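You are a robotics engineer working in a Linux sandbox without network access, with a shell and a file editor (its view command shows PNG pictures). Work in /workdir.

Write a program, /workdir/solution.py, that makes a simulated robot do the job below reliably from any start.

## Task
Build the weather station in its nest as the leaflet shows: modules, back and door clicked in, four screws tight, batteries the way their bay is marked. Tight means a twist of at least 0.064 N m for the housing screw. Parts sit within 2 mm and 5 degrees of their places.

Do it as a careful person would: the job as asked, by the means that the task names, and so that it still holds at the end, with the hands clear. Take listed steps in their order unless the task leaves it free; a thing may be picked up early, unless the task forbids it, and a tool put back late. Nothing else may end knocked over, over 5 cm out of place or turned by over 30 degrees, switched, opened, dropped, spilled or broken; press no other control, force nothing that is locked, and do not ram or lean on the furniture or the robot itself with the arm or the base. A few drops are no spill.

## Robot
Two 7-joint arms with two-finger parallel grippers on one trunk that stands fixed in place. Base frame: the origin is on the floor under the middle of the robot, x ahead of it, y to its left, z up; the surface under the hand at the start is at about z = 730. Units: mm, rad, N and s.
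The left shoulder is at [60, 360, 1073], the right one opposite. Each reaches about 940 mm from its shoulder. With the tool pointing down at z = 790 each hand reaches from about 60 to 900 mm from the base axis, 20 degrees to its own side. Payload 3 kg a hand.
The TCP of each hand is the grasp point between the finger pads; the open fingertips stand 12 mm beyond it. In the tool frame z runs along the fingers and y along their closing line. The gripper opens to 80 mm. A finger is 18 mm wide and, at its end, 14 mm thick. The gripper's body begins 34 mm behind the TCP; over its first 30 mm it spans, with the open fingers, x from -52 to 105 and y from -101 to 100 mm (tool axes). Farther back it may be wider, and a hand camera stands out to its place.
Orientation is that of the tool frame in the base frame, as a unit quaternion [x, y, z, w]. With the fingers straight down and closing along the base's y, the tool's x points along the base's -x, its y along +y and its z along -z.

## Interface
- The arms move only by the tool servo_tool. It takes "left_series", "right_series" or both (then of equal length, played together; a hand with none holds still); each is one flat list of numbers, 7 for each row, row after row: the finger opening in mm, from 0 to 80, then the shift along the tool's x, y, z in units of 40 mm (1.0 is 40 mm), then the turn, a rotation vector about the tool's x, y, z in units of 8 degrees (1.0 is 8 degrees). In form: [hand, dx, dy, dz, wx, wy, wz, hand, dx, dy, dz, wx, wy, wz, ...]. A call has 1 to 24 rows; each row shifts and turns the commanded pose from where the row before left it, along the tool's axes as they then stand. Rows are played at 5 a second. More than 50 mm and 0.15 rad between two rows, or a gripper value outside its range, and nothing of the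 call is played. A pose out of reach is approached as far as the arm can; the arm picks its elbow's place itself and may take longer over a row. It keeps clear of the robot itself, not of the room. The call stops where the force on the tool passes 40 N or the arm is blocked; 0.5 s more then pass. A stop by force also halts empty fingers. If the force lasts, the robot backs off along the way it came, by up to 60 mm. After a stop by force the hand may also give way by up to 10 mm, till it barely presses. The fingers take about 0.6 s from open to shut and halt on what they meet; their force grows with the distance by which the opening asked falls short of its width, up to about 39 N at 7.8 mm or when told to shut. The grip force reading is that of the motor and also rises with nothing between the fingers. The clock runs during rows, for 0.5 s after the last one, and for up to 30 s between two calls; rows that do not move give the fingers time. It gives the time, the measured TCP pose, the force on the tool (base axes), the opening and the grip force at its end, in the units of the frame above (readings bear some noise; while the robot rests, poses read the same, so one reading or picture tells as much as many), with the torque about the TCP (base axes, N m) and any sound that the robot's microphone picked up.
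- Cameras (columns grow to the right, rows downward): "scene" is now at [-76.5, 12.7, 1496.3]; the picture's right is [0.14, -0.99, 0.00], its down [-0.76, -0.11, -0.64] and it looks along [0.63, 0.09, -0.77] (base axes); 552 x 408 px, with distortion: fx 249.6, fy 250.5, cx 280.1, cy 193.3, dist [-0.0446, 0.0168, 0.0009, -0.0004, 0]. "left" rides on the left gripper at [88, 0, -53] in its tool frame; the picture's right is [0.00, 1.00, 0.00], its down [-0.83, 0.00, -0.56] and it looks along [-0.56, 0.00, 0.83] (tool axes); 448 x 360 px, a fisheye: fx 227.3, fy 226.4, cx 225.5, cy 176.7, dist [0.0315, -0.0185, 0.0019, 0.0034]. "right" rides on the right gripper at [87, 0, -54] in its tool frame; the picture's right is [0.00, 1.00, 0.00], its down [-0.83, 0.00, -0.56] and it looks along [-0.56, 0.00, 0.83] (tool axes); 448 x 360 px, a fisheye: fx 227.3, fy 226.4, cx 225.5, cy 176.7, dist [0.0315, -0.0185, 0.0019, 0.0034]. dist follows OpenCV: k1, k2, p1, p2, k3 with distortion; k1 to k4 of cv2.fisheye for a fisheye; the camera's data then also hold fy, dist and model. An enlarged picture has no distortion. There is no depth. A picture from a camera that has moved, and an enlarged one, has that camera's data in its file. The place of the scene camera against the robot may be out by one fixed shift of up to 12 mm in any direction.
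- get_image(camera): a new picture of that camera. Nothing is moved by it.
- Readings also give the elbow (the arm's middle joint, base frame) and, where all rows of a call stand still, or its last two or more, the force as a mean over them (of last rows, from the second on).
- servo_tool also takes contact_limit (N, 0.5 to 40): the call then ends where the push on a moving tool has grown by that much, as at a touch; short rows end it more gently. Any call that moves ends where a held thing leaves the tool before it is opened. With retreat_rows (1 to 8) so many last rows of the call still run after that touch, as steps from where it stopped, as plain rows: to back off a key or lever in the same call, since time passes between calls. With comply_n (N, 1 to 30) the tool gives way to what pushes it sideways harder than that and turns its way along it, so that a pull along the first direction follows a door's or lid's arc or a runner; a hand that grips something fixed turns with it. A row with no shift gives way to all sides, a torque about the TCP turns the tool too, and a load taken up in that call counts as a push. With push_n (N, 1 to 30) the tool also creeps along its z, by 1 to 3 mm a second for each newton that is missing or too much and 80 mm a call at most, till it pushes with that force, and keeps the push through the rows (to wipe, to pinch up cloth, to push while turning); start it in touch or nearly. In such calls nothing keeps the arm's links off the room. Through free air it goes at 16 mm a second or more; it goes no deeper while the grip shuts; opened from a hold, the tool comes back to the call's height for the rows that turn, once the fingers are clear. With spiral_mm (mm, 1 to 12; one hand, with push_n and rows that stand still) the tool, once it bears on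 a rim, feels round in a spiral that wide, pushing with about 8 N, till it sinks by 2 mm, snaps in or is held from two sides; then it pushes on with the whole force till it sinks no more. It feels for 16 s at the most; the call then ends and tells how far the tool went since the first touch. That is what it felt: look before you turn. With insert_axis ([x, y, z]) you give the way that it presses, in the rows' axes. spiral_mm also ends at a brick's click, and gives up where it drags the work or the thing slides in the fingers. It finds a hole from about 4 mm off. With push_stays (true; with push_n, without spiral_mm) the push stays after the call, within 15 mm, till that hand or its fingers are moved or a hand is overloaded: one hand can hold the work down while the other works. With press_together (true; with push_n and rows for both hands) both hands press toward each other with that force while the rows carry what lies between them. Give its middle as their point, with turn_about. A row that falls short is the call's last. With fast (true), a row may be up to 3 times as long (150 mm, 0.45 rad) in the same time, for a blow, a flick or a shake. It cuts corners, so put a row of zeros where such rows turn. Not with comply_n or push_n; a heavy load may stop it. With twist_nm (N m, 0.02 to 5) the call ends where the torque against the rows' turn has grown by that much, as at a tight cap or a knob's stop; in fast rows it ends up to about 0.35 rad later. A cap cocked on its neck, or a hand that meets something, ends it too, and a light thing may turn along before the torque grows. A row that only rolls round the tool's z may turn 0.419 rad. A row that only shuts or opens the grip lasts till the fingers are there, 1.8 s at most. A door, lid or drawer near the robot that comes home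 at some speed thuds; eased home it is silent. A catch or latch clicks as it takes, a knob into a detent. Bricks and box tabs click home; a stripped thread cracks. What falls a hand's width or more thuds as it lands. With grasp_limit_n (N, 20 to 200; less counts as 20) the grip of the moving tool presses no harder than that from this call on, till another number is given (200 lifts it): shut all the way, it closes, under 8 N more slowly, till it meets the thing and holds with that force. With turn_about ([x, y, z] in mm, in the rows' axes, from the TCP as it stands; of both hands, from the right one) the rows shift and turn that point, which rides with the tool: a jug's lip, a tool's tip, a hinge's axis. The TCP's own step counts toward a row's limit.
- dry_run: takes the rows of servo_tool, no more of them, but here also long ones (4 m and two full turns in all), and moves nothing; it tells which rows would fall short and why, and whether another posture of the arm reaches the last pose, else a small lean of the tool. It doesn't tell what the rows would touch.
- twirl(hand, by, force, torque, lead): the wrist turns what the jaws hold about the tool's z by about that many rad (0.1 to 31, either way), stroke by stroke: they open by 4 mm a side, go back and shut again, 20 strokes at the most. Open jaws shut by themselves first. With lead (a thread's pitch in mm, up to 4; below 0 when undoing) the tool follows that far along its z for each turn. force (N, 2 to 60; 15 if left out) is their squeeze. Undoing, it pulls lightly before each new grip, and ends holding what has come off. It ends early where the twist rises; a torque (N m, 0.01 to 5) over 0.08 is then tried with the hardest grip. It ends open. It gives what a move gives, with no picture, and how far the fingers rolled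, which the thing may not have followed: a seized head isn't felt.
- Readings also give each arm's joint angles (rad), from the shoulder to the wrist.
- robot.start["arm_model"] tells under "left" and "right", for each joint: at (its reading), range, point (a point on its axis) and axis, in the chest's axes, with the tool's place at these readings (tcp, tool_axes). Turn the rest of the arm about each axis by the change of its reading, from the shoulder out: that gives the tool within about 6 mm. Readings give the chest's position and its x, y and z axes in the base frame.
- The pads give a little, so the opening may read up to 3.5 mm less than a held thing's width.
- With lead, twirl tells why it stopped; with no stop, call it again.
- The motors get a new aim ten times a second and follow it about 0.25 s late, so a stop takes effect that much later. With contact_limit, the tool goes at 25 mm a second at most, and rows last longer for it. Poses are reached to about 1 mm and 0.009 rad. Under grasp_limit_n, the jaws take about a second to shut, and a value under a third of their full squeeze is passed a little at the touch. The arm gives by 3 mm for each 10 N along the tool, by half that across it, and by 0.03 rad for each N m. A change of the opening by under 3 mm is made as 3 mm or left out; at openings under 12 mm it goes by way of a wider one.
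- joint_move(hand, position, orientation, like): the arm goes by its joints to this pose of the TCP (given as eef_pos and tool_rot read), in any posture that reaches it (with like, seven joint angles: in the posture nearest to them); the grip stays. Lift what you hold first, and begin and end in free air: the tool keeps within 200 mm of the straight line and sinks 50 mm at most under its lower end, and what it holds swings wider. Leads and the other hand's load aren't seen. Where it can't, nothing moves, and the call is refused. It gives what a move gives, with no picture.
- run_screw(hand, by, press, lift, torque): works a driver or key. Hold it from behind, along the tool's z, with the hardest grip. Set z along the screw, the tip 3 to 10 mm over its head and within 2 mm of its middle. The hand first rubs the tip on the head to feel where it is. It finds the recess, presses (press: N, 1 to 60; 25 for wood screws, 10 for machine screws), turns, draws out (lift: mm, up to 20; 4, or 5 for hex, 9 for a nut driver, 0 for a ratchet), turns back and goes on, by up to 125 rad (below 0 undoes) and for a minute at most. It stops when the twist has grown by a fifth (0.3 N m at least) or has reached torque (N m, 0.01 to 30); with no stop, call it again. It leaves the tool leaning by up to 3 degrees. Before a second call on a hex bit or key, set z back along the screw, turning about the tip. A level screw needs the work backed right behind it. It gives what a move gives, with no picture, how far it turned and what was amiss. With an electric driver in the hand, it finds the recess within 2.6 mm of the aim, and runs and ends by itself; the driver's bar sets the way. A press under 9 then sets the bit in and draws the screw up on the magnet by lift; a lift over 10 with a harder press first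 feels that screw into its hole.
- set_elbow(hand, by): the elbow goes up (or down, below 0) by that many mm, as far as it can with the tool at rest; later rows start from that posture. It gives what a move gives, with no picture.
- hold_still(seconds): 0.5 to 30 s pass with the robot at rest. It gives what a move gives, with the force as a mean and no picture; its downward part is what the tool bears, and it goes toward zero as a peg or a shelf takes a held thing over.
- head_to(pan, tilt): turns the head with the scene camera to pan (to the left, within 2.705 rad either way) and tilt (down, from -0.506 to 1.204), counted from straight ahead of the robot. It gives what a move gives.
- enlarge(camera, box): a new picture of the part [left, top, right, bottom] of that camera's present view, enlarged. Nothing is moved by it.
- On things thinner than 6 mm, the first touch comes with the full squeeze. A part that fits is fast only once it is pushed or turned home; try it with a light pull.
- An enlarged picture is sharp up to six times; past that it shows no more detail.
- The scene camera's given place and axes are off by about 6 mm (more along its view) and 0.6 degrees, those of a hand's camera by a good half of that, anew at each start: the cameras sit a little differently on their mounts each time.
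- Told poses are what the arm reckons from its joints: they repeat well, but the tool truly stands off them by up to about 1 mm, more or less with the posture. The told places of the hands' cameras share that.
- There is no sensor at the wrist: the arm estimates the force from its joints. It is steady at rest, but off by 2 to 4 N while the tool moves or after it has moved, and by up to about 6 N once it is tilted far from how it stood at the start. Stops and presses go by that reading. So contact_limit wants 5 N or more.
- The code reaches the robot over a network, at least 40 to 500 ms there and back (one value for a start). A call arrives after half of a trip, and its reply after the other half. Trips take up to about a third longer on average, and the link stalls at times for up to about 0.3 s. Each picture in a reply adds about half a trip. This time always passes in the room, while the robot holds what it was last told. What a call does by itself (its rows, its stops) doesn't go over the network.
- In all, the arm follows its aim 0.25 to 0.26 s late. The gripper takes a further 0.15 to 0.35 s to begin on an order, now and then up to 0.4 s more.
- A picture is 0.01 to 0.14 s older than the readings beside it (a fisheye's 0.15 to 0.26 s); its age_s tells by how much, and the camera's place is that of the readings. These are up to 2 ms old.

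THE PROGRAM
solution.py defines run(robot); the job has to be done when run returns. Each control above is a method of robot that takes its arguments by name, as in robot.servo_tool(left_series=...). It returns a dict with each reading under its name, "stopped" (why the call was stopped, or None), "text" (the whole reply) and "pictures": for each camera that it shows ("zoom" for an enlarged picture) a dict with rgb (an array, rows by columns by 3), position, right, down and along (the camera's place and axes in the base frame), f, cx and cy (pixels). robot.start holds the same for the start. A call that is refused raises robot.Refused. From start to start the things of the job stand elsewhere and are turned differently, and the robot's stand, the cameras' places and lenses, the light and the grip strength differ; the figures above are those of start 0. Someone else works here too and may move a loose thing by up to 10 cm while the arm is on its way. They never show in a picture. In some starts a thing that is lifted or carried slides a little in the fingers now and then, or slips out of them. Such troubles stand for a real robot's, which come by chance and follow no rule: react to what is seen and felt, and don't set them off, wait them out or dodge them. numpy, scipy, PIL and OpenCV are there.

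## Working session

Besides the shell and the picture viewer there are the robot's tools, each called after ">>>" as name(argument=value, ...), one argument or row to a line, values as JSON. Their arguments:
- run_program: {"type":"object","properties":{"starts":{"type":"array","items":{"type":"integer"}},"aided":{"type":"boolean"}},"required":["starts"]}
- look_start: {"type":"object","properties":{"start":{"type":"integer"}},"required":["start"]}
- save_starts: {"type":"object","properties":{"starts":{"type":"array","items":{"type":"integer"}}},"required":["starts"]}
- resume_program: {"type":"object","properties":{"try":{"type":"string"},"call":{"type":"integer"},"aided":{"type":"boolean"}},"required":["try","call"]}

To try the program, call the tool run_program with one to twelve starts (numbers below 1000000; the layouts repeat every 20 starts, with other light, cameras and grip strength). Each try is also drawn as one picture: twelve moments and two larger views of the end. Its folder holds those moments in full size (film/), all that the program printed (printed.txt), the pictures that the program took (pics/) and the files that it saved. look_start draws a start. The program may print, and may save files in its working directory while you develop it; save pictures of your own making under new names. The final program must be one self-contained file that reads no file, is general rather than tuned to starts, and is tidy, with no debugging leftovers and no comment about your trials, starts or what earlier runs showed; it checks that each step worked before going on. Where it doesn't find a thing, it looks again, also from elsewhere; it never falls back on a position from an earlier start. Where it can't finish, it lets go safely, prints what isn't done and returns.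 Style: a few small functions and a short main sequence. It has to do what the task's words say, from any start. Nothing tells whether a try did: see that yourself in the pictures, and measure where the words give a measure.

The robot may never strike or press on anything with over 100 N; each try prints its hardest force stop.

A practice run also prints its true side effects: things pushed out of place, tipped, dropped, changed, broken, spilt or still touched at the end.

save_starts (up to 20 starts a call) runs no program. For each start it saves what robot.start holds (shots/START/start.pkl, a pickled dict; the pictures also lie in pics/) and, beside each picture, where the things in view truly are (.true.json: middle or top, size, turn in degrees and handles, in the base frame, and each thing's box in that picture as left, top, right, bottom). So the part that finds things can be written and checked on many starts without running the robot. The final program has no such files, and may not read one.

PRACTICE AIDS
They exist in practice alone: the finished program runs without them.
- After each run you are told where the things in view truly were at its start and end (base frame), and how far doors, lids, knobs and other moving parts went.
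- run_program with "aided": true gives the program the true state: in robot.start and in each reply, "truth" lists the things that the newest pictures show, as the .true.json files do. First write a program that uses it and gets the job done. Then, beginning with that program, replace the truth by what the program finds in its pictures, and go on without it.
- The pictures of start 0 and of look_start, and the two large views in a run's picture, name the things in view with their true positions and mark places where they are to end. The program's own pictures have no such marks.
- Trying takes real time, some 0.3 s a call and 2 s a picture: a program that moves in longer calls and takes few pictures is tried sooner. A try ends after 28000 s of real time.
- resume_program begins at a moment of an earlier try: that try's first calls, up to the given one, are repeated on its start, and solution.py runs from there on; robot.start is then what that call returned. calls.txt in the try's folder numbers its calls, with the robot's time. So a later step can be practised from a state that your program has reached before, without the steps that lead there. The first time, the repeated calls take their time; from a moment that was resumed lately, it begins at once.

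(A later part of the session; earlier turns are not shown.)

```bash
cd /workdir && ls && wc -l src/*.py && cat src/f_find.py
```

```text
build.py
dev
pics
runs
shots
solution.py
src
src_bak1
src_bak2
src_bak3
src_bak4
src_bak5
src_bak6
src_bak7
src_bak8
start0
truth.txt
   73 src/a_poses.py
   99 src/b_shapes.py
  323 src/c_vision.py
  108 src/d_parts.py
  314 src/e_robot.py
  222 src/f_find.py
  364 src/g_handle.py
  195 src/h_job.py
 1698 total
# ------------------------------------------------- finding things

def square(middle, half):
    return np.array([(*corner, 0) for corner in rect(2 * half, 2 * half)]) + middle


def middle_of(shape, pose):
    return apply(pose, extent(shape)[0])


def in_nest(cell, points, margin=0):
    return (abs(apply(inv(cell.station), points)[..., :2]) < (50 + margin, 125 + margin)).all(-1)


def hover(arm, point, yaw, extra=0.0, aside=np.eye(4)):
    """Brings the hand over a point, or as near to that as it gets."""
    tool = hand_at((*point[:2], 0), yaw) @ aside
    arm.travel(arm.within_reach(at(z=arm.clear_height(tool) + extra) @ tool))


def feel_level(arm, station):
    """How much higher than expected the shut fingers meet the nest's plate."""
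    tool = hand_at(apply(station, (-48, 40, TIP + 1.3)), 0)
    arm.grip(0)
    arm.travel(at(z=50) @ tool)
    excess = arm.lower(at(z=-6) @ tool, 15) - 6
    arm.rise()
    return excess


def spot_station(cell):
    cell.park()
    view = cell.head.look(square(cell.station[:3, 3], 330), 0)
    return best_match(view, NEST, [cell.station @ turn(z=yaw) for yaw in range(-40, 41, 4)], 220)


def get_bearings(cell):
    """Finds the station, and corrects each camera and hand so that all of them have it at the same place."""
    seen = cell.station = spot_station(cell)
    for arm in cell.arms:
        arm.grip(60)
        hover(arm, cell.station[:3, 3], 0, 130)
        view = arm.look(apply(cell.station, corners_of(NEST)), 50)
        rough = best_match(view, NEST, [cell.station @ turn(z=yaw) for yaw in range(-6, 7, 2)], 60)
        views = [view for yaw in (0, -90, -180) for view in close_views(arm, FRONT, rough, yaw * arm.side)]
        correction, station = calibrate(views, rough)
        if fit(views, FRONT, station, np.ones(6))[1] < 0.5:
            raise Trouble("the station is not seen clearly")
        if arm is cell.arms[0]:
            cell.station = cell.origin = station
        excess = feel_level(arm, station) * UP
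        arm.camera.correction = arm.camera.correction @ at(*excess @ views[0].camera[:3, :3]) @ correction
        arm.camera.shift = at(*(cell.station - station)[:3, 3] - excess) @ arm.camera.shift
    cell.head.shift = at(*(cell.station - seen)[:3, 3]) @ cell.head.shift


@dataclass
class Sighting:
    """What is seen of a part, where, and how sure that is."""
    shape: list
    pose: np.ndarray
    score: float = 0.0

    @property
    def middle(self):
        return middle_of(self.shape, self.pose)


def likeliest(sightings, count):
    """The best of these that lie apart."""
    best = []
    for new in sorted(sightings, key=lambda sighting: -sighting.score):
        if len(best) < count and all(norm((new.middle - old.middle)[:2]) > 8 for old in best):
            best.append(new)
    return best


def leeway(shape):
    """How far a guess at a loose thing may be out. A tiny one shows too little to tell its height and slant."""
    return np.array([4, 4, 0.1, 0.3, 0.3, 8] if is_tiny(shape) else [4, 4, 3, 3, 3, 6])


def sightings(cell, view, part, spots, reach, fallen):
    """Where round the spots the view seems to show a loose part of this kind.

    One that may have fallen may lie any way up, and on the station."""
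    view = copy.deepcopy(view)
    view.hide(FLOOR, at(*cell.station[:3, 3]))
    for other, pose in cell.seated:
        if other is part:
            view.hide(part.shape, cell.station @ pose)
    for name, other in cell.last_seen.items():
        if name != part.name:
            view.hide(other.shape, other.pose)
    rests, places = part.rests or resting(part.shape, 0), [(*spot[:2], MAT) for spot in spots]
    if fallen:
        rests = rests + resting(part.shape, *part.tumbles)
        places += [(x, y, z + dz) for x, y, z in places if in_nest(cell, (x, y, z), reach) for dz in (14, 28, 42)]
    else:
        view.image[view.draw(NEST, cell.station)[0] == 0] = np.nan
    found = []
    for shape, rest in rests:
        yaws = range(0, 360, 4 if is_long(shape) else 10)
        matches = [Sighting(shape, pose, score) for place in places for score, pose in
                   search(view, shape, [at(*place) @ turn(z=yaw) @ rest for yaw in yaws], reach)]
        for seen in likeliest(matches, 25):
            on_station = fallen and in_nest(cell, seen.middle, 10) and part is not door
            seen.score *= 0.8 if on_station and not is_tiny(shape) else aloneness(view, shape, seen.pose)
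            found += [seen] * (shape is not RACKED or not on_station)
    if fallen and part is door:
        traces = trace(view, DOOR, [cell.station @ at(z=35) @ turn(z=yaw) for yaw in range(0, 180, 4)], 115)
        on_back = [Sighting(DOOR, pose, score) for score, pose in traces if in_nest(cell, pose[:3, 3], -12)]
        found += likeliest(on_back, 4)
    found = sorted(found, key=lambda seen: -seen.score)[:12]
    for seen in found:
        seen.score *= np.sqrt(fit([view], seen.shape, seen.pose, np.array([3, 3, 3, 4, 4, 6]), (3, 2, 1.2, 0.8))[1])
    return found


def likely_spots(cell, part, fallen):
    """Where the part was last, then where the head's camera seems to show it, then all over the bench.

    That camera hardly shows a tiny part, which is first looked for in front of the station."""
    if part.name in cell.last_seen:
        yield cell.last_seen[part.name].middle
        del cell.last_seen[part.name]
    tiles = [apply(cell.station, (x, y, -7)) for y in (0, -220, 220, -440, 440) for x in (-110, 110)]
    if is_tiny(part.shape):
        yield tiles[0]
    cell.park()
    views = [cell.head.look(square(tile, 115 + extent(part.shape)[1]), 0) for tile in tiles]
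    found = [seen for view, tile in zip(views, tiles) for seen in sightings(cell, view, part, [tile], 115, fallen)]
    yield from [seen.middle for seen in likeliest(found, 3)] + tiles


def close_views(arm, shape, pose, yaw):
    """Two views of a thing, or of each end of a long one, with the hand turned as it will work there."""
    corners, middle = corners_of(shape), extent(shape)[0]
    length = np.eye(3)[np.ptp(corners, axis=0).argmax()] * (np.ptp(corners, axis=0).max() / 2 - 25)
    views = []
    for spot in apply(pose, [middle - length, middle + length] if is_long(shape) else [middle]):
        for extra, aside in ((20, at(-55, 25)), (0, at())):
            hover(arm, spot, yaw, extra, aside)
            views.append(arm.look(spot, 48))
    return views


def varied(shape, pose, moves):
    pivot = at(*middle_of(shape, pose))
    return [pivot @ move @ inv(pivot) @ pose for move in moves]


def identify(views, guess, eye):
    """Checks in close views what was seen from the eye; it may lie higher or lower, and aslant unless it is tiny."""
    shape, middle = guess.shape, guess.middle
    sight = (middle - eye) / (middle - eye)[2]
    tilts = [(0, 0)] if is_tiny(shape) else [(0, 0), (14, 0), (-14, 0), (0, 14), (0, -14)]
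    moves = [at(*dz * sight) @ turn(*tilt) for tilt in tilts for dz in (0, -8, 8, 4, -4)]
    pose, quality = best_fit(views, shape, varied(shape, guess.pose, moves), leeway(shape))
    if is_tiny(shape):
        alone = np.mean([aloneness(view, shape, pose) for view in views])
        return Sighting(shape, pose, 1.7 * quality * alone + min(guess.score, 0.3) / 2)
    moves = [at(), at(4), at(-4), at(0, 4), at(0, -4), turn(z=12), turn(z=-12)]
    for _ in range(2):
        pose = best_fit(views, shape, varied(shape, pose, moves), leeway(shape))[0]
    return Sighting(shape, pose, agreement(views, shape, pose))


def is_real(cell, seen):
    """Whether a sighting is sure enough, and lies on the bench or the nest and not in them.

    Little else passes for a long thing, so less is asked of that."""
    corners = apply(seen.pose, corners_of(seen.shape))
    ground = np.where(in_nest(cell, corners), cell.station[2, 3], TABLE)
    return seen.score > (0.33 if is_long(seen.shape) else 0.5) and (corners[:, 2] > ground - 4).all()


def look_round(cell, part, spot, fallen, thorough):
    """The part if it lies near this spot, and views of what lies round it."""
    arm = min(cell.arms, key=lambda arm: norm(spot - arm.shoulder))
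    aside = -70 * arm.side * thorough
    hover(arm, spot, arm.bearing(at(*spot)) + aside, 90)
    wide = arm.look(square(spot, 115 + extent(part.shape)[1]), 0)
    guesses = [cell.last_seen[part.name]] if part.name in cell.last_seen else []
    guesses += sightings(cell, wide, part, patch(spot, 80, 80).reshape(-1, 3), 42, fallen)
    least, count = (0.04, 5) if thorough else (0.08, 3)
    for guess in likeliest([guess for guess in guesses if guess.score > least], count):
        views = close_views(arm, guess.shape, guess.pose, arm.bearing(at(*guess.middle)) + aside)
        rivals = [identify(views, rival, wide.camera[:3, 3]) for rival in guesses
                  if norm((rival.middle - guess.middle)[:2]) < 12]
        if sure := [seen for seen in rivals if is_real(cell, seen)]:
            seen = max(sure, key=lambda seen: seen.score + 0.06 * seen.pose[2, 2] * (not is_tiny(seen.shape)))
            cell.last_seen[part.name] = Sighting(seen.shape, seen.pose)
            for view in [wide, *views]:
                view.hide(seen.shape, seen.pose)
            return seen, [wide, *views]


def find(cell, part):
    """Searches the bench; a second search is made from another side, and follows up fainter signs."""
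    for thorough in (False, True):
        fallen = thorough or part.name in cell.first_taken
        for spot in likely_spots(cell, part, fallen):
            if found := look_round(cell, part, spot, fallen, thorough):
                return found
    raise Lost(f"no {part.name} is to be found")


def locate(arm, seat, yaw):
    """Measures the seat's base from where the hand will work; gives the seat's pose."""
    cell, base = arm.cell, seat.base
    guess = cell.station @ base.pose
    shape, pose = (base.shape, guess) if is_long(seat.part.shape) else (seat.part.shape, guess @ seat.pose)
    views = close_views(arm, shape, pose, yaw)
    moves = [at(*aside) @ turn(z=angle) for aside in [(0, 0)] + disc(7)[::4] for angle in (0, -4, 4)]
    freedom = np.array([3, 3, 1.5, 0.2, 0.2, 1])
    pose, quality = best_fit(views, base.shape, varied(base.shape, guess, moves), freedom, enough=0.5)
    if quality < 0.4:
        cell.station = spot_station(cell)
        raise Trouble("the station is not where it was")
    cell.station = pose @ inv(base.pose)
    return pose @ seat.pose
```

```bash
cd /workdir && cat src/h_job.py
```

```text
# ------------------------------------------------- the job

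def free_hands(cell):
    """Lifts the hands from the work, and lays down whatever they hold."""
    for arm in cell.arms:
        if arm.load:
            arm.grip(0)
            if not arm.holds() or cell.latched:
                let_go(arm)
        arm.rise()
    for arm in cell.arms:
        if arm.load:
            lay_aside(arm)


def persist(cell, step, *arguments):
    """Does a step, and begins it anew when something goes wrong."""
    for _ in range(18):
        try:
            free_hands(cell)
            if any(arm.wound_up for arm in cell.arms):
                cell.park()
            result, cell.wary = step(cell, *arguments), False
            return result
        except Trouble as trouble:
            print(f"Trying again: {trouble}.")
    raise Lost("it went wrong again and again")


def place(cell, seat):
    """Fetches a part and leaves it in its seat."""
    part, goal = seat.part, cell.station @ seat.base.pose @ seat.pose
    way = choose(cell, part, [goal])
    goal = locate(way.placer, seat, yaw_of(planned_tool(way.placer, way, goal)))
    fetch(way)
    (slant_in if part is battery else insert)(way.placer, goal)
    way.placer.release()
    cell.last_seen[part.name] = Sighting(part.shape, goal, score=part is not screw)


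def fasten(cell, seat):
    """Makes the part fast that ought to lie in the seat; tells whether it is."""
    goal = cell.station @ seat.base.pose @ seat.pose
    if seat.part is screw:
        return thread(cell.placing, goal)
    if seat.press is None:
        return settle(cell.placing, seat.part, goal)
    return cell.clicked or click_home(cell.placing.arm, seat, goal)


def mount(cell, seat):
    """Fits a part. Where an attempt before may have left one in the seat, that is tried first."""
    if not cell.placing or (cell.placing.failed and not cell.latched):
        place(cell, seat)
    if not fasten(cell, seat):
        cell.placing.failed, cell.clicked = True, False
        raise Trouble(f"the {seat.part.name} is not fast in its seat")
    cell.placing = None
    cell.seated.append((seat.part, seat.base.pose @ seat.pose))
    del cell.last_seen[seat.part.name], cell.first_taken[seat.part.name]


def drive(arm, seat, aside, turned):
    """Sets the bit on a screw and turns it; gives why that ended, if it did before all turns were made.

    The dark bit is first measured beside the station, where the bench is bright."""
    beside = arm.cell.station @ at(-85, seat.pose[1, 3])
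    yaw = arm.easy_yaw(beside) + 30 + turned
    hover(arm, beside[:3, 3], yaw)
    if not arm.check_load([(0, 0, 5)]) or norm(arm.load.pose[:2, 3]) > 12 or arm.load.slip[2, 3] > 10:
        raise Trouble("the screwdriver has slid in the fingers")
    over_head = apply(locate(arm, seat, yaw), (0, 0, 16 + 7))
    arm.lower(hand_at(over_head, yaw) @ at(aside) @ at(*-arm.load.pose[:3, 3]), 3)
    return arm.cell.call("run_screw", hand=arm.name, by=15, press=10, lift=4, torque=0.08)["stopped"]


def tighten(arm, seat):
    """Drives a screw till the twist rises; where the bit misses its recess, it is turned and shifted a little."""
    aims = [(0, 0), (0, 25), (-1.5, -20), (1.5, 0), (0, -20)]
    for _ in range(10):
        stopped = drive(arm, seat, *aims[0])
        if "twist has grown" in str(stopped):
            return
        aims = aims[bool(stopped):]
        if not aims:
            break
    raise Trouble("a screw does not come tight")


def tighten_all(cell, loose):
    """Tightens those of the loose screws that one hand reaches."""
    goals = [cell.station @ seat.base.pose @ seat.pose @ at(z=20) for seat in loose]
    way = choose(cell, driver, goals)
    fetch(way)
    for seat, goal in list(zip(loose, goals)):
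        if way.placer.reaches(planned_tool(way.placer, way, goal)):
            tighten(way.placer, seat)
            loose[:] = [other for other in loose if other is not seat]


def return_driver(cell):
    """Sees to it that the screwdriver lies where it lay at first."""
    ends = [(0, 0, 0), (0, 0, 200)]
    for _ in range(3):
        way = choose(cell, driver, [cell.station @ at(z=50)])
        if norm(apply(way.pose, ends) - apply(cell.first_taken[driver.name].pose, ends), axis=1).max() < 25:
            return
        take(way)
        put_back(way.arm)
    raise Trouble("the screwdriver is not in its place")


def battery_seats(cell):
    """Reads the bay's marks: the plus end of each cell goes where its picture is copper."""
    bay = cell.station @ IN_BACK.pose @ at(0, BAY_Y, 7)
    arm = min(cell.arms, key=lambda arm: arm.stretch(bay @ DOWN))
    hover(arm, bay[:3, 3], -90 * arm.side, 40, at(x=-75))
    view = arm.look(bay[:3, 3], 40)
    seats = []
    for x in BAY_X:
        ends = [apply(bay, [(x + dx, end * y, 0) for dx in range(-4, 5) for y in range(8, 20)]) for end in (-1, 1)]
        copper = [np.nanmean(view.sample(view.project(end)[None])[..., 2]) for end in ends]
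        if not abs(copper[0] - copper[1]) > 0.1:
            raise Trouble("the marks in the bay can't be read")
        pose = at(x, BAY_Y, 14.5) @ turn(z=180 * np.argmax(copper)) @ turn(x=90)
        seats.append(Seat(battery, IN_BACK, pose, hand_at((x - 2 * np.sign(x), BAY_Y, 21.5), 0)))
    return seats


def straighten(cell):
    """Slides the station with its nest back to where it stood at first, if the work has shifted it."""
    arm, holes = cell.arms[0], [(*hole, 0) for hole in HOLES]
    holds = [IN_BACK.pose @ grip.tips @ at(z=-TIP) for grip in back.grips]
    held = min(holds, key=lambda hold: arm.twist(cell.origin @ hold))
    arm.grip(80)
    for tolerance in (1.3, 1.5, 1.7, 1.9):
        locate(arm, Seat(back, IN_BACK, at()), yaw_of(cell.origin @ held))
        if norm((apply(cell.station, holes) - apply(cell.origin, holes))[:, :2], axis=1).max() < tolerance:
            return
        arm.travel(arm.over(cell.station @ held))
        if arm.lower(cell.station @ held, 28) < 2:
            arm.grip(0)
            cell.station = at(z=(cell.station - cell.origin)[2, 3]) @ cell.origin
            arm.move(cell.station @ held)
            arm.grip(80)
    raise Trouble("the station is not back in its place")


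def find_station(cell):
    persist(cell, get_bearings)


def fit_housing(cell):
    for seat in HOUSING_SEATS:
        persist(cell, mount, seat)


def fit_screws(cell):
    persist(cell, find, driver)
    for seat in SCREW_SEATS:
        persist(cell, mount, seat)
    loose = list(SCREW_SEATS)
    while loose:
        persist(cell, tighten_all, loose)
    try:
        persist(cell, return_driver)
    except Lost as reason:
        print(f"The screwdriver is not put back, because {reason}.")


def fit_batteries(cell):
    for seat in persist(cell, battery_seats) + [DOOR_SEAT]:
        persist(cell, mount, seat)


def finish(cell):
    persist(cell, straighten)


def run(robot):
    cell = Cell(robot)
    stages = [("finding the station", find_station), ("the inner parts and the back", fit_housing),
              ("the screws", fit_screws), ("the batteries and the door", fit_batteries), ("squaring up", finish)]
    try:
        while stages:
            stages[0][1](cell)
            stages.pop(0)
        print("The weather station is built.")
    except (Trouble, Lost, robot.Refused) as reason:
        print(f"Stopped, because {reason}. Not done: {'; '.join(name for name, _ in stages)}.")
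    try:
        free_hands(cell)
        cell.park()
    except (Trouble, robot.Refused) as reason:
        print(f"The hands are not parked, because {reason}.")
```

```bash
cd /workdir && cat src/g_handle.py
```

```text
# ------------------------------------------------- handling things

@dataclass
class Way:
    """A way to pick a part up; placer is the arm that will then fit it, if it needn't be shifted first."""
    part: Part
    shape: list
    pose: np.ndarray
    grip: Grip
    arm: Arm
    pitch: float
    placer: Arm = None

    @property
    def tool(self):
        tips = self.pose @ self.grip.tips
        corner = 9 * abs(np.sin(np.radians(self.pitch)))
        return at(z=corner) @ hand_at(tips[:3, 3], yaw_of(tips)) @ turn(y=self.pitch) @ at(z=-TIP)

    @property
    def last_grip(self):
        return self.grip if self.grip.role == "fit" else self.part.grips[0]


def placing_tool(arm, part, held, goal):
    """The tool's pose that brings a part held like this to the goal, the easiest way round."""
    turns = (0, 180) if part.spin <= 180 else (0,)
    return min((goal @ turn(z=yaw) @ inv(held) for yaw in turns), key=arm.twist)


def planned_tool(arm, way, goal):
    return placing_tool(arm, way.part, at(z=TIP) @ inv(way.last_grip.tips), goal)


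def shifting_grips(seen):
    """Grips from above all round a part, whichever way it lies, in which both pads meet it where it is widest."""
    corners = apply(seen.pose, corners_of(seen.shape))
    heading = np.degrees(np.arctan2(seen.pose[1, 0], seen.pose[0, 0]))
    for yaw in range(0, 360, 10):
        frame = hand_at((*seen.middle[:2], corners[:, 2].min() + 1), heading + yaw)
        x, y, z = apply(inv(frame), corners).T
        sides = x[y < y.min() + 0.5], x[y > y.max() - 0.5]
        for along in np.linspace(-1, 1, 7) * (0.3 * np.ptp(x) + 4):
            if np.ptp(y) < 70 and all(side.min() - 6.5 < along < side.max() + 6.5 for side in sides):
                tips = frame @ at(along, (y.min() + y.max()) / 2)
                yield Grip("shift", inv(seen.pose) @ tips, 0, np.ptp(y) + 9, max(np.ptp(z) / 2, 1.5))


def ways_to_take(cell, part, seen, goal, margin=0):
    grips = [(grip, spin) for grip in part.grips for spin in range(0, 360, part.spin)]
    for (grip, spin), arm in itertools.product(grips + [(grip, 0) for grip in shifting_grips(seen)], cell.arms):
        pose = seen.pose @ turn(z=spin)
        upright = -(pose @ grip.tips)[2, 2]
        ways = (Way(part, seen.shape, pose, grip, arm, pitch) for pitch in (0, 10, -10, 20, -20, 30, -30))
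        if way := upright > 0.9 and next((way for way in ways if arm.reaches(way.tool, margin)), None):
            placer, least = {"fit": (arm, 0.99), "pass": (arm.other, 0.96)}.get(grip.role, (None, 2))
            if upright > least and not way.pitch and placer.reaches(planned_tool(placer, way, goal)):
                way.placer = placer
            yield way


def ways_far_back(cell, part, seen, goal):
    """Ways to a part between the things that stand behind the mat: the bench must be bare under the hand."""
    cell.park()
    view = cell.head.look(square(seen.middle, 180), 0)
    view.hide(seen.shape, seen.pose)
    for way in ways_to_take(cell, part, seen, goal, -80):
        under = np.vstack([square((x, y, TABLE), 12) for x, y, _ in apply(way.tool, way.arm.outline())])
        behind = under[under[:, 0] > cell.station[0, 3] + 190]
        if not len(behind) or share_of([view], behind, "wood") == 1:
            yield way


def finger_room(way, height):
    """Points in the room that the open fingers need at this height over their tips; they thicken upward."""
    offsets = way.grip.opening / 2 + np.linspace(-1, 15 + 0.56 * height, 9)
    return apply(way.tool, [(x, y, TIP - height) for x in range(-10, 11, 5) for y in np.r_[offsets, -offsets]])


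def crowding(way, views):
    """The share of the room for the fingers that other things take up."""
    cell, tips = way.arm.cell, finger_room(way, 0)
    knuckles = np.vstack([finger_room(way, height) for height in (8, 16, 24, 32)])
    bottom = apply(way.pose, corners_of(way.shape))[:, 2].min()
    for name, other in cell.last_seen.items():
        points = apply(inv(other.pose), knuckles)
        inside = [((points > solid.corners.min(0)) & (points < solid.corners.max(0))).all(1) for solid in other.shape]
        if name != way.part.name and np.any(inside):
            return 0.5
    low = [colour for colour, top in (("wood", 0), ("mat", MAT), ("cream", MAT + 10)) if top < bottom + 4]
    return 1 - share_of(views, tips, *low) + (bottom < MAT + 4) * in_nest(cell, tips, 6).mean()


def effort(way, views, goals):
    """Lower for ways that lead straight to the goals, with room for the fingers and an easy wrist."""
    tool, placer, cell = way.tool, way.placer, way.arm.cell
    failures = sum((tool[:3, 1] @ other[:3, 1]) ** 4 for other in cell.blocked if norm((tool - other)[:3, 3]) < 15)
    crowded = crowding(way, views)
    cost = (min(10 * np.sqrt(crowded), 4.5) + 10 * crowded + 3 * failures + abs(way.pitch) / 20
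            + (way.arm.twist(tool) / 180) ** 4)
    if not placer:
        off_middle = norm((apply(tool, (0, 0, TIP)) - middle_of(way.shape, way.pose))[:2])
        return cost + 2 + way.arm.stretch(tool) / 1000 + way.grip.opening / 100 + off_middle / 25
    ends = [planned_tool(placer, way, goal) for goal in goals]
    return (cost + (placer.twist(ends[0]) / 180) ** 4 + max(map(placer.stretch, [tool, *ends])) / 1000
            + 0.5 * np.mean([not placer.reaches(end) for end in ends]))


def choose(cell, part, goals):
    """Finds a part and a way to bring it to the first goal; if it lies badly, it is moved elsewhere first.

    Where the fingers have no room, it is drawn away from the station's side, or from within it to its middle."""
    for _ in range(4):
        seen, views = find(cell, part)
        ways = list(ways_to_take(cell, part, seen, goals[0]))
        failures = sum(norm(tool[:2, 3] - seen.middle[:2]) < extent(seen.shape)[1] + 10 for tool in cell.blocked)
        if in_nest(cell, seen.middle, 40) and seen.shape is not RACKED and (failures > 2 or not ways):
            across = apply(inv(cell.station), seen.middle)[0]
            drag(cell, seen.middle, cell.station[:3, 0] * (-across if abs(across) < 25 else 45 * np.sign(across)))
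            continue
        if not (ways := ways or list(ways_far_back(cell, part, seen, goals[0]))):
            raise Lost(f"the {part.name} lies where no hand can take it")
        way = min(ways, key=lambda way: effort(way, views, goals))
        if way.placer and not in_nest(cell, seen.middle):
            return way
        spots = free_spots(cell, part, seen.pose)
        take(way)
        lay_aside(way.arm, spots)
    raise Trouble(f"the {part.name} can't be brought to lie well")


def drag(cell, middle, shift):
    """Sets the shut fingers on the part that has its middle there, and draws it along."""
    arm = min(cell.arms, key=lambda arm: norm(middle - arm.shoulder))
    tool = hand_at(middle + TIP * UP, arm.easy_yaw(at(*middle)))
    arm.grip(0)
    arm.travel(arm.over(tool))
    arm.lower(tool, 25)
    arm.play([np.r_[shift @ tool[:3, :3] / 40 / 20, 0, 0, 0]] * 20, push_n=6)
    arm.rise()
    cell.blocked.clear()


def take(way):
    """Measures the part anew from where the hand will grip it, and lifts it."""
    arm, part = way.arm, way.part
    arm.grip(way.grip.opening)
    views = close_views(arm, way.shape, way.pose, yaw_of(way.tool))
    before = middle_of(way.shape, way.pose)
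    way.pose, quality = fit(views, way.shape, way.pose, leeway(way.shape) * 0.6)
    if quality < 0.25 or norm(middle_of(way.shape, way.pose) - before) > 6:
        raise Trouble(f"the {part.name} is no longer where it was")
    arm.travel(arm.over(way.tool))
    arm.cell.blocked.append(way.tool)
    height = np.ptp(apply(way.pose, corners_of(part.shape))[:, 2])
    if arm.lower(way.tool, max(height + 10, 32)) > way.grip.slack or norm(arm.reading("contact_force")[:2]) > 10:
        raise Trouble(f"the fingers have no room at the {part.name}")
    arm.close_on(part, way.grip, way.pose)
    arm.cell.blocked.pop()
    if arm.cell.latched:
        raise Trouble(f"the {part.name} has clicked in after all")
    arm.cell.first_taken.setdefault(part.name, way)
    arm.rise()
    arm.check_load()


def free_spots(cell, part, pose=None):
    """Spots of bare mat, each with the room that there is round it."""
    cell.park()
    view = cell.head.look(apply(cell.station, [(x, y, -7) for x in (-190, 150) for y in (-420, 420)]), 60)
    if pose is not None:
        view.hide(part.shape, pose)
    rings = [prism("", disc(radius), 0).corners for radius in np.arange(3, extent(part.shape)[1] + 45, 3)]
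    spots = [apply(cell.station, (x, y, -7)) for x in range(-150, 101, 25) for y in range(-375, 376, 25)]
    return [(spot, np.cumprod([share_of([view], spot + ring, "mat") for ring in rings]).mean()) for spot in spots]


def set_down(arm, spots):
    """Lays the load on the freest spot that both hands reach."""
    def tool_at(spot):
        tool = hand_at(spot, arm.easy_yaw(at(*spot))) @ turn(y=np.clip(-rotvec(arm.load.slip)[1], -18, 18))
        return at(z=arm.overhang(tool)) @ tool

    def cost(choice):
        stretch = max(hand.stretch(tool_at(choice[0])) for hand in arm.cell.arms)
        return -choice[1] + max(stretch - 600, 0) / 10000 + (stretch > 690)

    lay(arm, tool_at(min(spots, key=cost)[0]))


def lay(arm, tool):
    """Lowers the load till it lies, about where the tool has this pose, and lets go."""
    arm.travel(arm.over(tool))
    arm.lower(at(z=-1) @ tool, 14)
    let_go(arm)
    arm.rise()


def let_go(arm):
    arm.cell.last_seen[arm.load.part.name] = Sighting(arm.load.part.shape, arm.pose @ arm.load.pose)
    arm.release()


def hand_over(giver, grip):
    """The hand with the grip for passing is held level; the other one meets it from above, or from across."""
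    taker, part = giver.other, giver.load.part
    level_arm, level_grip = (taker, grip) if grip.role == "pass" else (giver, giver.load.grip)
    level = turn(x=-90 * level_arm.side) @ hand_at((0, 0, 0), -90 * level_arm.side)
    meeting = at(giver.cell.station[0, 3] - 100, 0, 930) @ level @ inv(level_grip.tips)
    giver.travel(meeting @ inv(giver.load.pose))
    giver.move(meeting @ inv(giver.load.pose))
    pose = giver.pose @ giver.load.pose
    tool = pose @ grip.tips @ at(z=-TIP)
    taker.grip(grip.opening)
    taker.travel(tool @ at(z=-60))
    try:
        if taker.lower(tool, 20, -tool[:3, 2]) > grip.slack:
            raise Trouble(f"the fingers have no room at the {part.name}")
        taker.close_on(part, grip, pose)
        giver.release()
    finally:
        empty = giver if taker.load else taker
        empty.go(empty.pose @ at(x=8))
        empty.go(empty.pose @ at(z=-60))
        empty.park()


def fetch(way):
    take(way)
    if way.placer is not way.arm:
        hand_over(way.arm, way.last_grip)


def put_back(arm):
    """Lays the load down where it lay at first."""
    way = arm.cell.first_taken[arm.load.part.name]
    if arm.wound_up:
        arm.park()
    arm.check_load()
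    if arm.load.on_end:
        hand_over(arm, driver.grips[-1])
        arm = arm.other
    tool = way.pose @ inv(arm.load.pose)
    if arm.load.grip.role != "fit":
        tool = hand_at((*tool[:2, 3], MAT + arm.overhang(DOWN)), yaw_of(tool))
    lay(arm, tool)


def lay_aside(arm, spots=None):
    """Long things go back where they came from, if they lay well there; others go onto a free spot."""
    if arm.load.on_end or (is_long(arm.load.part.shape) and arm.cell.first_taken[arm.load.part.name].placer):
        put_back(arm)
    else:
        set_down(arm, spots or free_spots(arm.cell, arm.load.part))


def bring_over(arm, goal):
    """Carries the load over its goal; gives the tool's pose that puts it there.

    The load is checked askew, so that the edges of the housing aren't taken for its own; the door, which has
    the back's colour, in front of the station."""
    part = arm.load.part
    tool = at(x=-75 * (part is door)) @ placing_tool(arm, part, arm.load.pose, goal)
    arm.travel(arm.over(min((tool @ turn(z=yaw) for yaw in (-15, 15)), key=arm.twist)))
    clear = arm.check_load()
    slip = arm.load.slip
    if not clear or abs(slip[0, 3]) > 5 or abs(slip[2, 3]) > 3 or norm(rotvec(slip)) > 7:
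        raise Trouble(f"the {part.name} has slid in the fingers")
    tool = placing_tool(arm, part, arm.load.pose, goal)
    arm.go(arm.over(tool))
    return tool


@dataclass
class Placing:
    """The hand that has been down at a seat with its part, its yaw there, and the strokes made on a screw."""
    arm: Arm
    yaw: float
    strokes: int = 0
    failed: bool = False


def insert(arm, goal):
    """Lowers the load into its seat; where it is held up, it is lifted and aimed anew."""
    part, cell = arm.load.part, arm.cell
    cell.clicked = False
    for aside in [(0, 0)] * 2 + disc(0.8)[::6] + disc(1.6)[2::4]:
        tool = at(*aside, part.stop - 1.5) @ bring_over(arm, goal)
        cell.placing = Placing(arm, yaw_of(tool))
        if arm.lower(tool, 16) - 1.5 < part.slack or cell.clicked:
            return
    raise Trouble(f"the {part.name} does not go in")


def slant_in(arm, goal):
    """Lowers a battery plus end first, and slides that end up to the wall so that the other one clears the rim."""
    insert(arm, goal @ at(z=-2.2) @ turn(x=7))
    arm.move(at(*goal[:3, 2] * 4.8) @ arm.pose)


def lift_out(cell, goal):
    """Grips a battery by its minus end, which hangs on the bay's rim; from there it can't be pressed home."""
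    tips = [hand_at(apply(goal, (0, 0, -19)) + 11 * UP, yaw) for yaw in (-90, 90)]
    arm = min(cell.arms, key=lambda arm: arm.stretch(tips[0]))
    tips, pose = min(tips, key=arm.twist), at(z=7) @ goal @ turn(x=17)
    arm.grip(64)
    arm.travel(arm.over(tips))
    arm.lower(tips @ at(z=-TIP), 20)
    arm.close_on(battery, Grip("shift", inv(pose) @ tips, 0, 64), pose)


def click_home(arm, seat, goal):
    """Presses a part home with the shut fingers; tells whether it clicked, which it may do only as they leave."""
    tips = goal @ inv(seat.pose) @ seat.press
    tool = min((tips @ turn(z=yaw) @ at(z=-TIP) for yaw in (0, 180)), key=arm.twist)
    arm.rise()
    arm.grip(0)
    arm.travel(arm.over(tool))
    if arm.lower(tool, 16) > 8 and seat.part is battery:
        arm.rise()
        lift_out(arm.cell, goal)
    else:
        arm.press()
        arm.rise()
    return arm.cell.clicked


def thread(placing, goal):
    """Turns a screw most of the way in with the fingers, three quarters of a turn at a time."""
    arm, tool = placing.arm, hand_at(goal[:3, 3] + (14.5 + TIP) * UP, placing.yaw)
    if norm((arm.pose - tool)[:3, 3]) > 10:
        arm.grip(16)
        arm.travel(arm.over(tool))
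        arm.lower(tool, 14)
    while placing.strokes < 6:
        arm.roll(arm.wrist - 135, 23)
        arm.go(hand_at(tool[:3, 3], yaw_of(arm.pose)))
        arm.grip(0)
        if not 4.5 < arm.width < 9:
            return False
        placing.strokes += 1
        arm.roll(270, 15)
        arm.release()
    return True


def settle(placing, part, goal):
    """Tells whether a part without a catch is seen to lie in its seat, and square.

    A panel that hangs on the seat's rim can't be gripped there, so it is drawn toward the seat, and downhill."""
    arm, shape = placing.arm, part.shape
    for _ in range(6):
        arm.rise()
        arm.grip(50)
        views = close_views(arm, shape, goal, placing.yaw)
        guesses = [goal] + [goal @ at(*aside, 3) for aside in disc(4)[::6]]
        pose = best_fit(views, shape, guesses, np.array([2, 2, 1.5, 1, 1, 2]), enough=1)[0]
        offsets = apply(pose, corners_of(shape)) - apply(goal, corners_of(shape))
        seen, aside, slope = agreement(views, shape, pose) > 0.35, offsets.mean(0)[:2], pose[:2, 2]
        seated = norm(aside) < 2.7 and offsets[:, 2].max() < 3.6
        if seated or not seen or part not in (glass, backlight):
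            return seen and seated
        drag(arm.cell, middle_of(shape, pose), np.r_[2.5 * slope / (norm(slope) + 0.01) - aside, 0])
    return False
```

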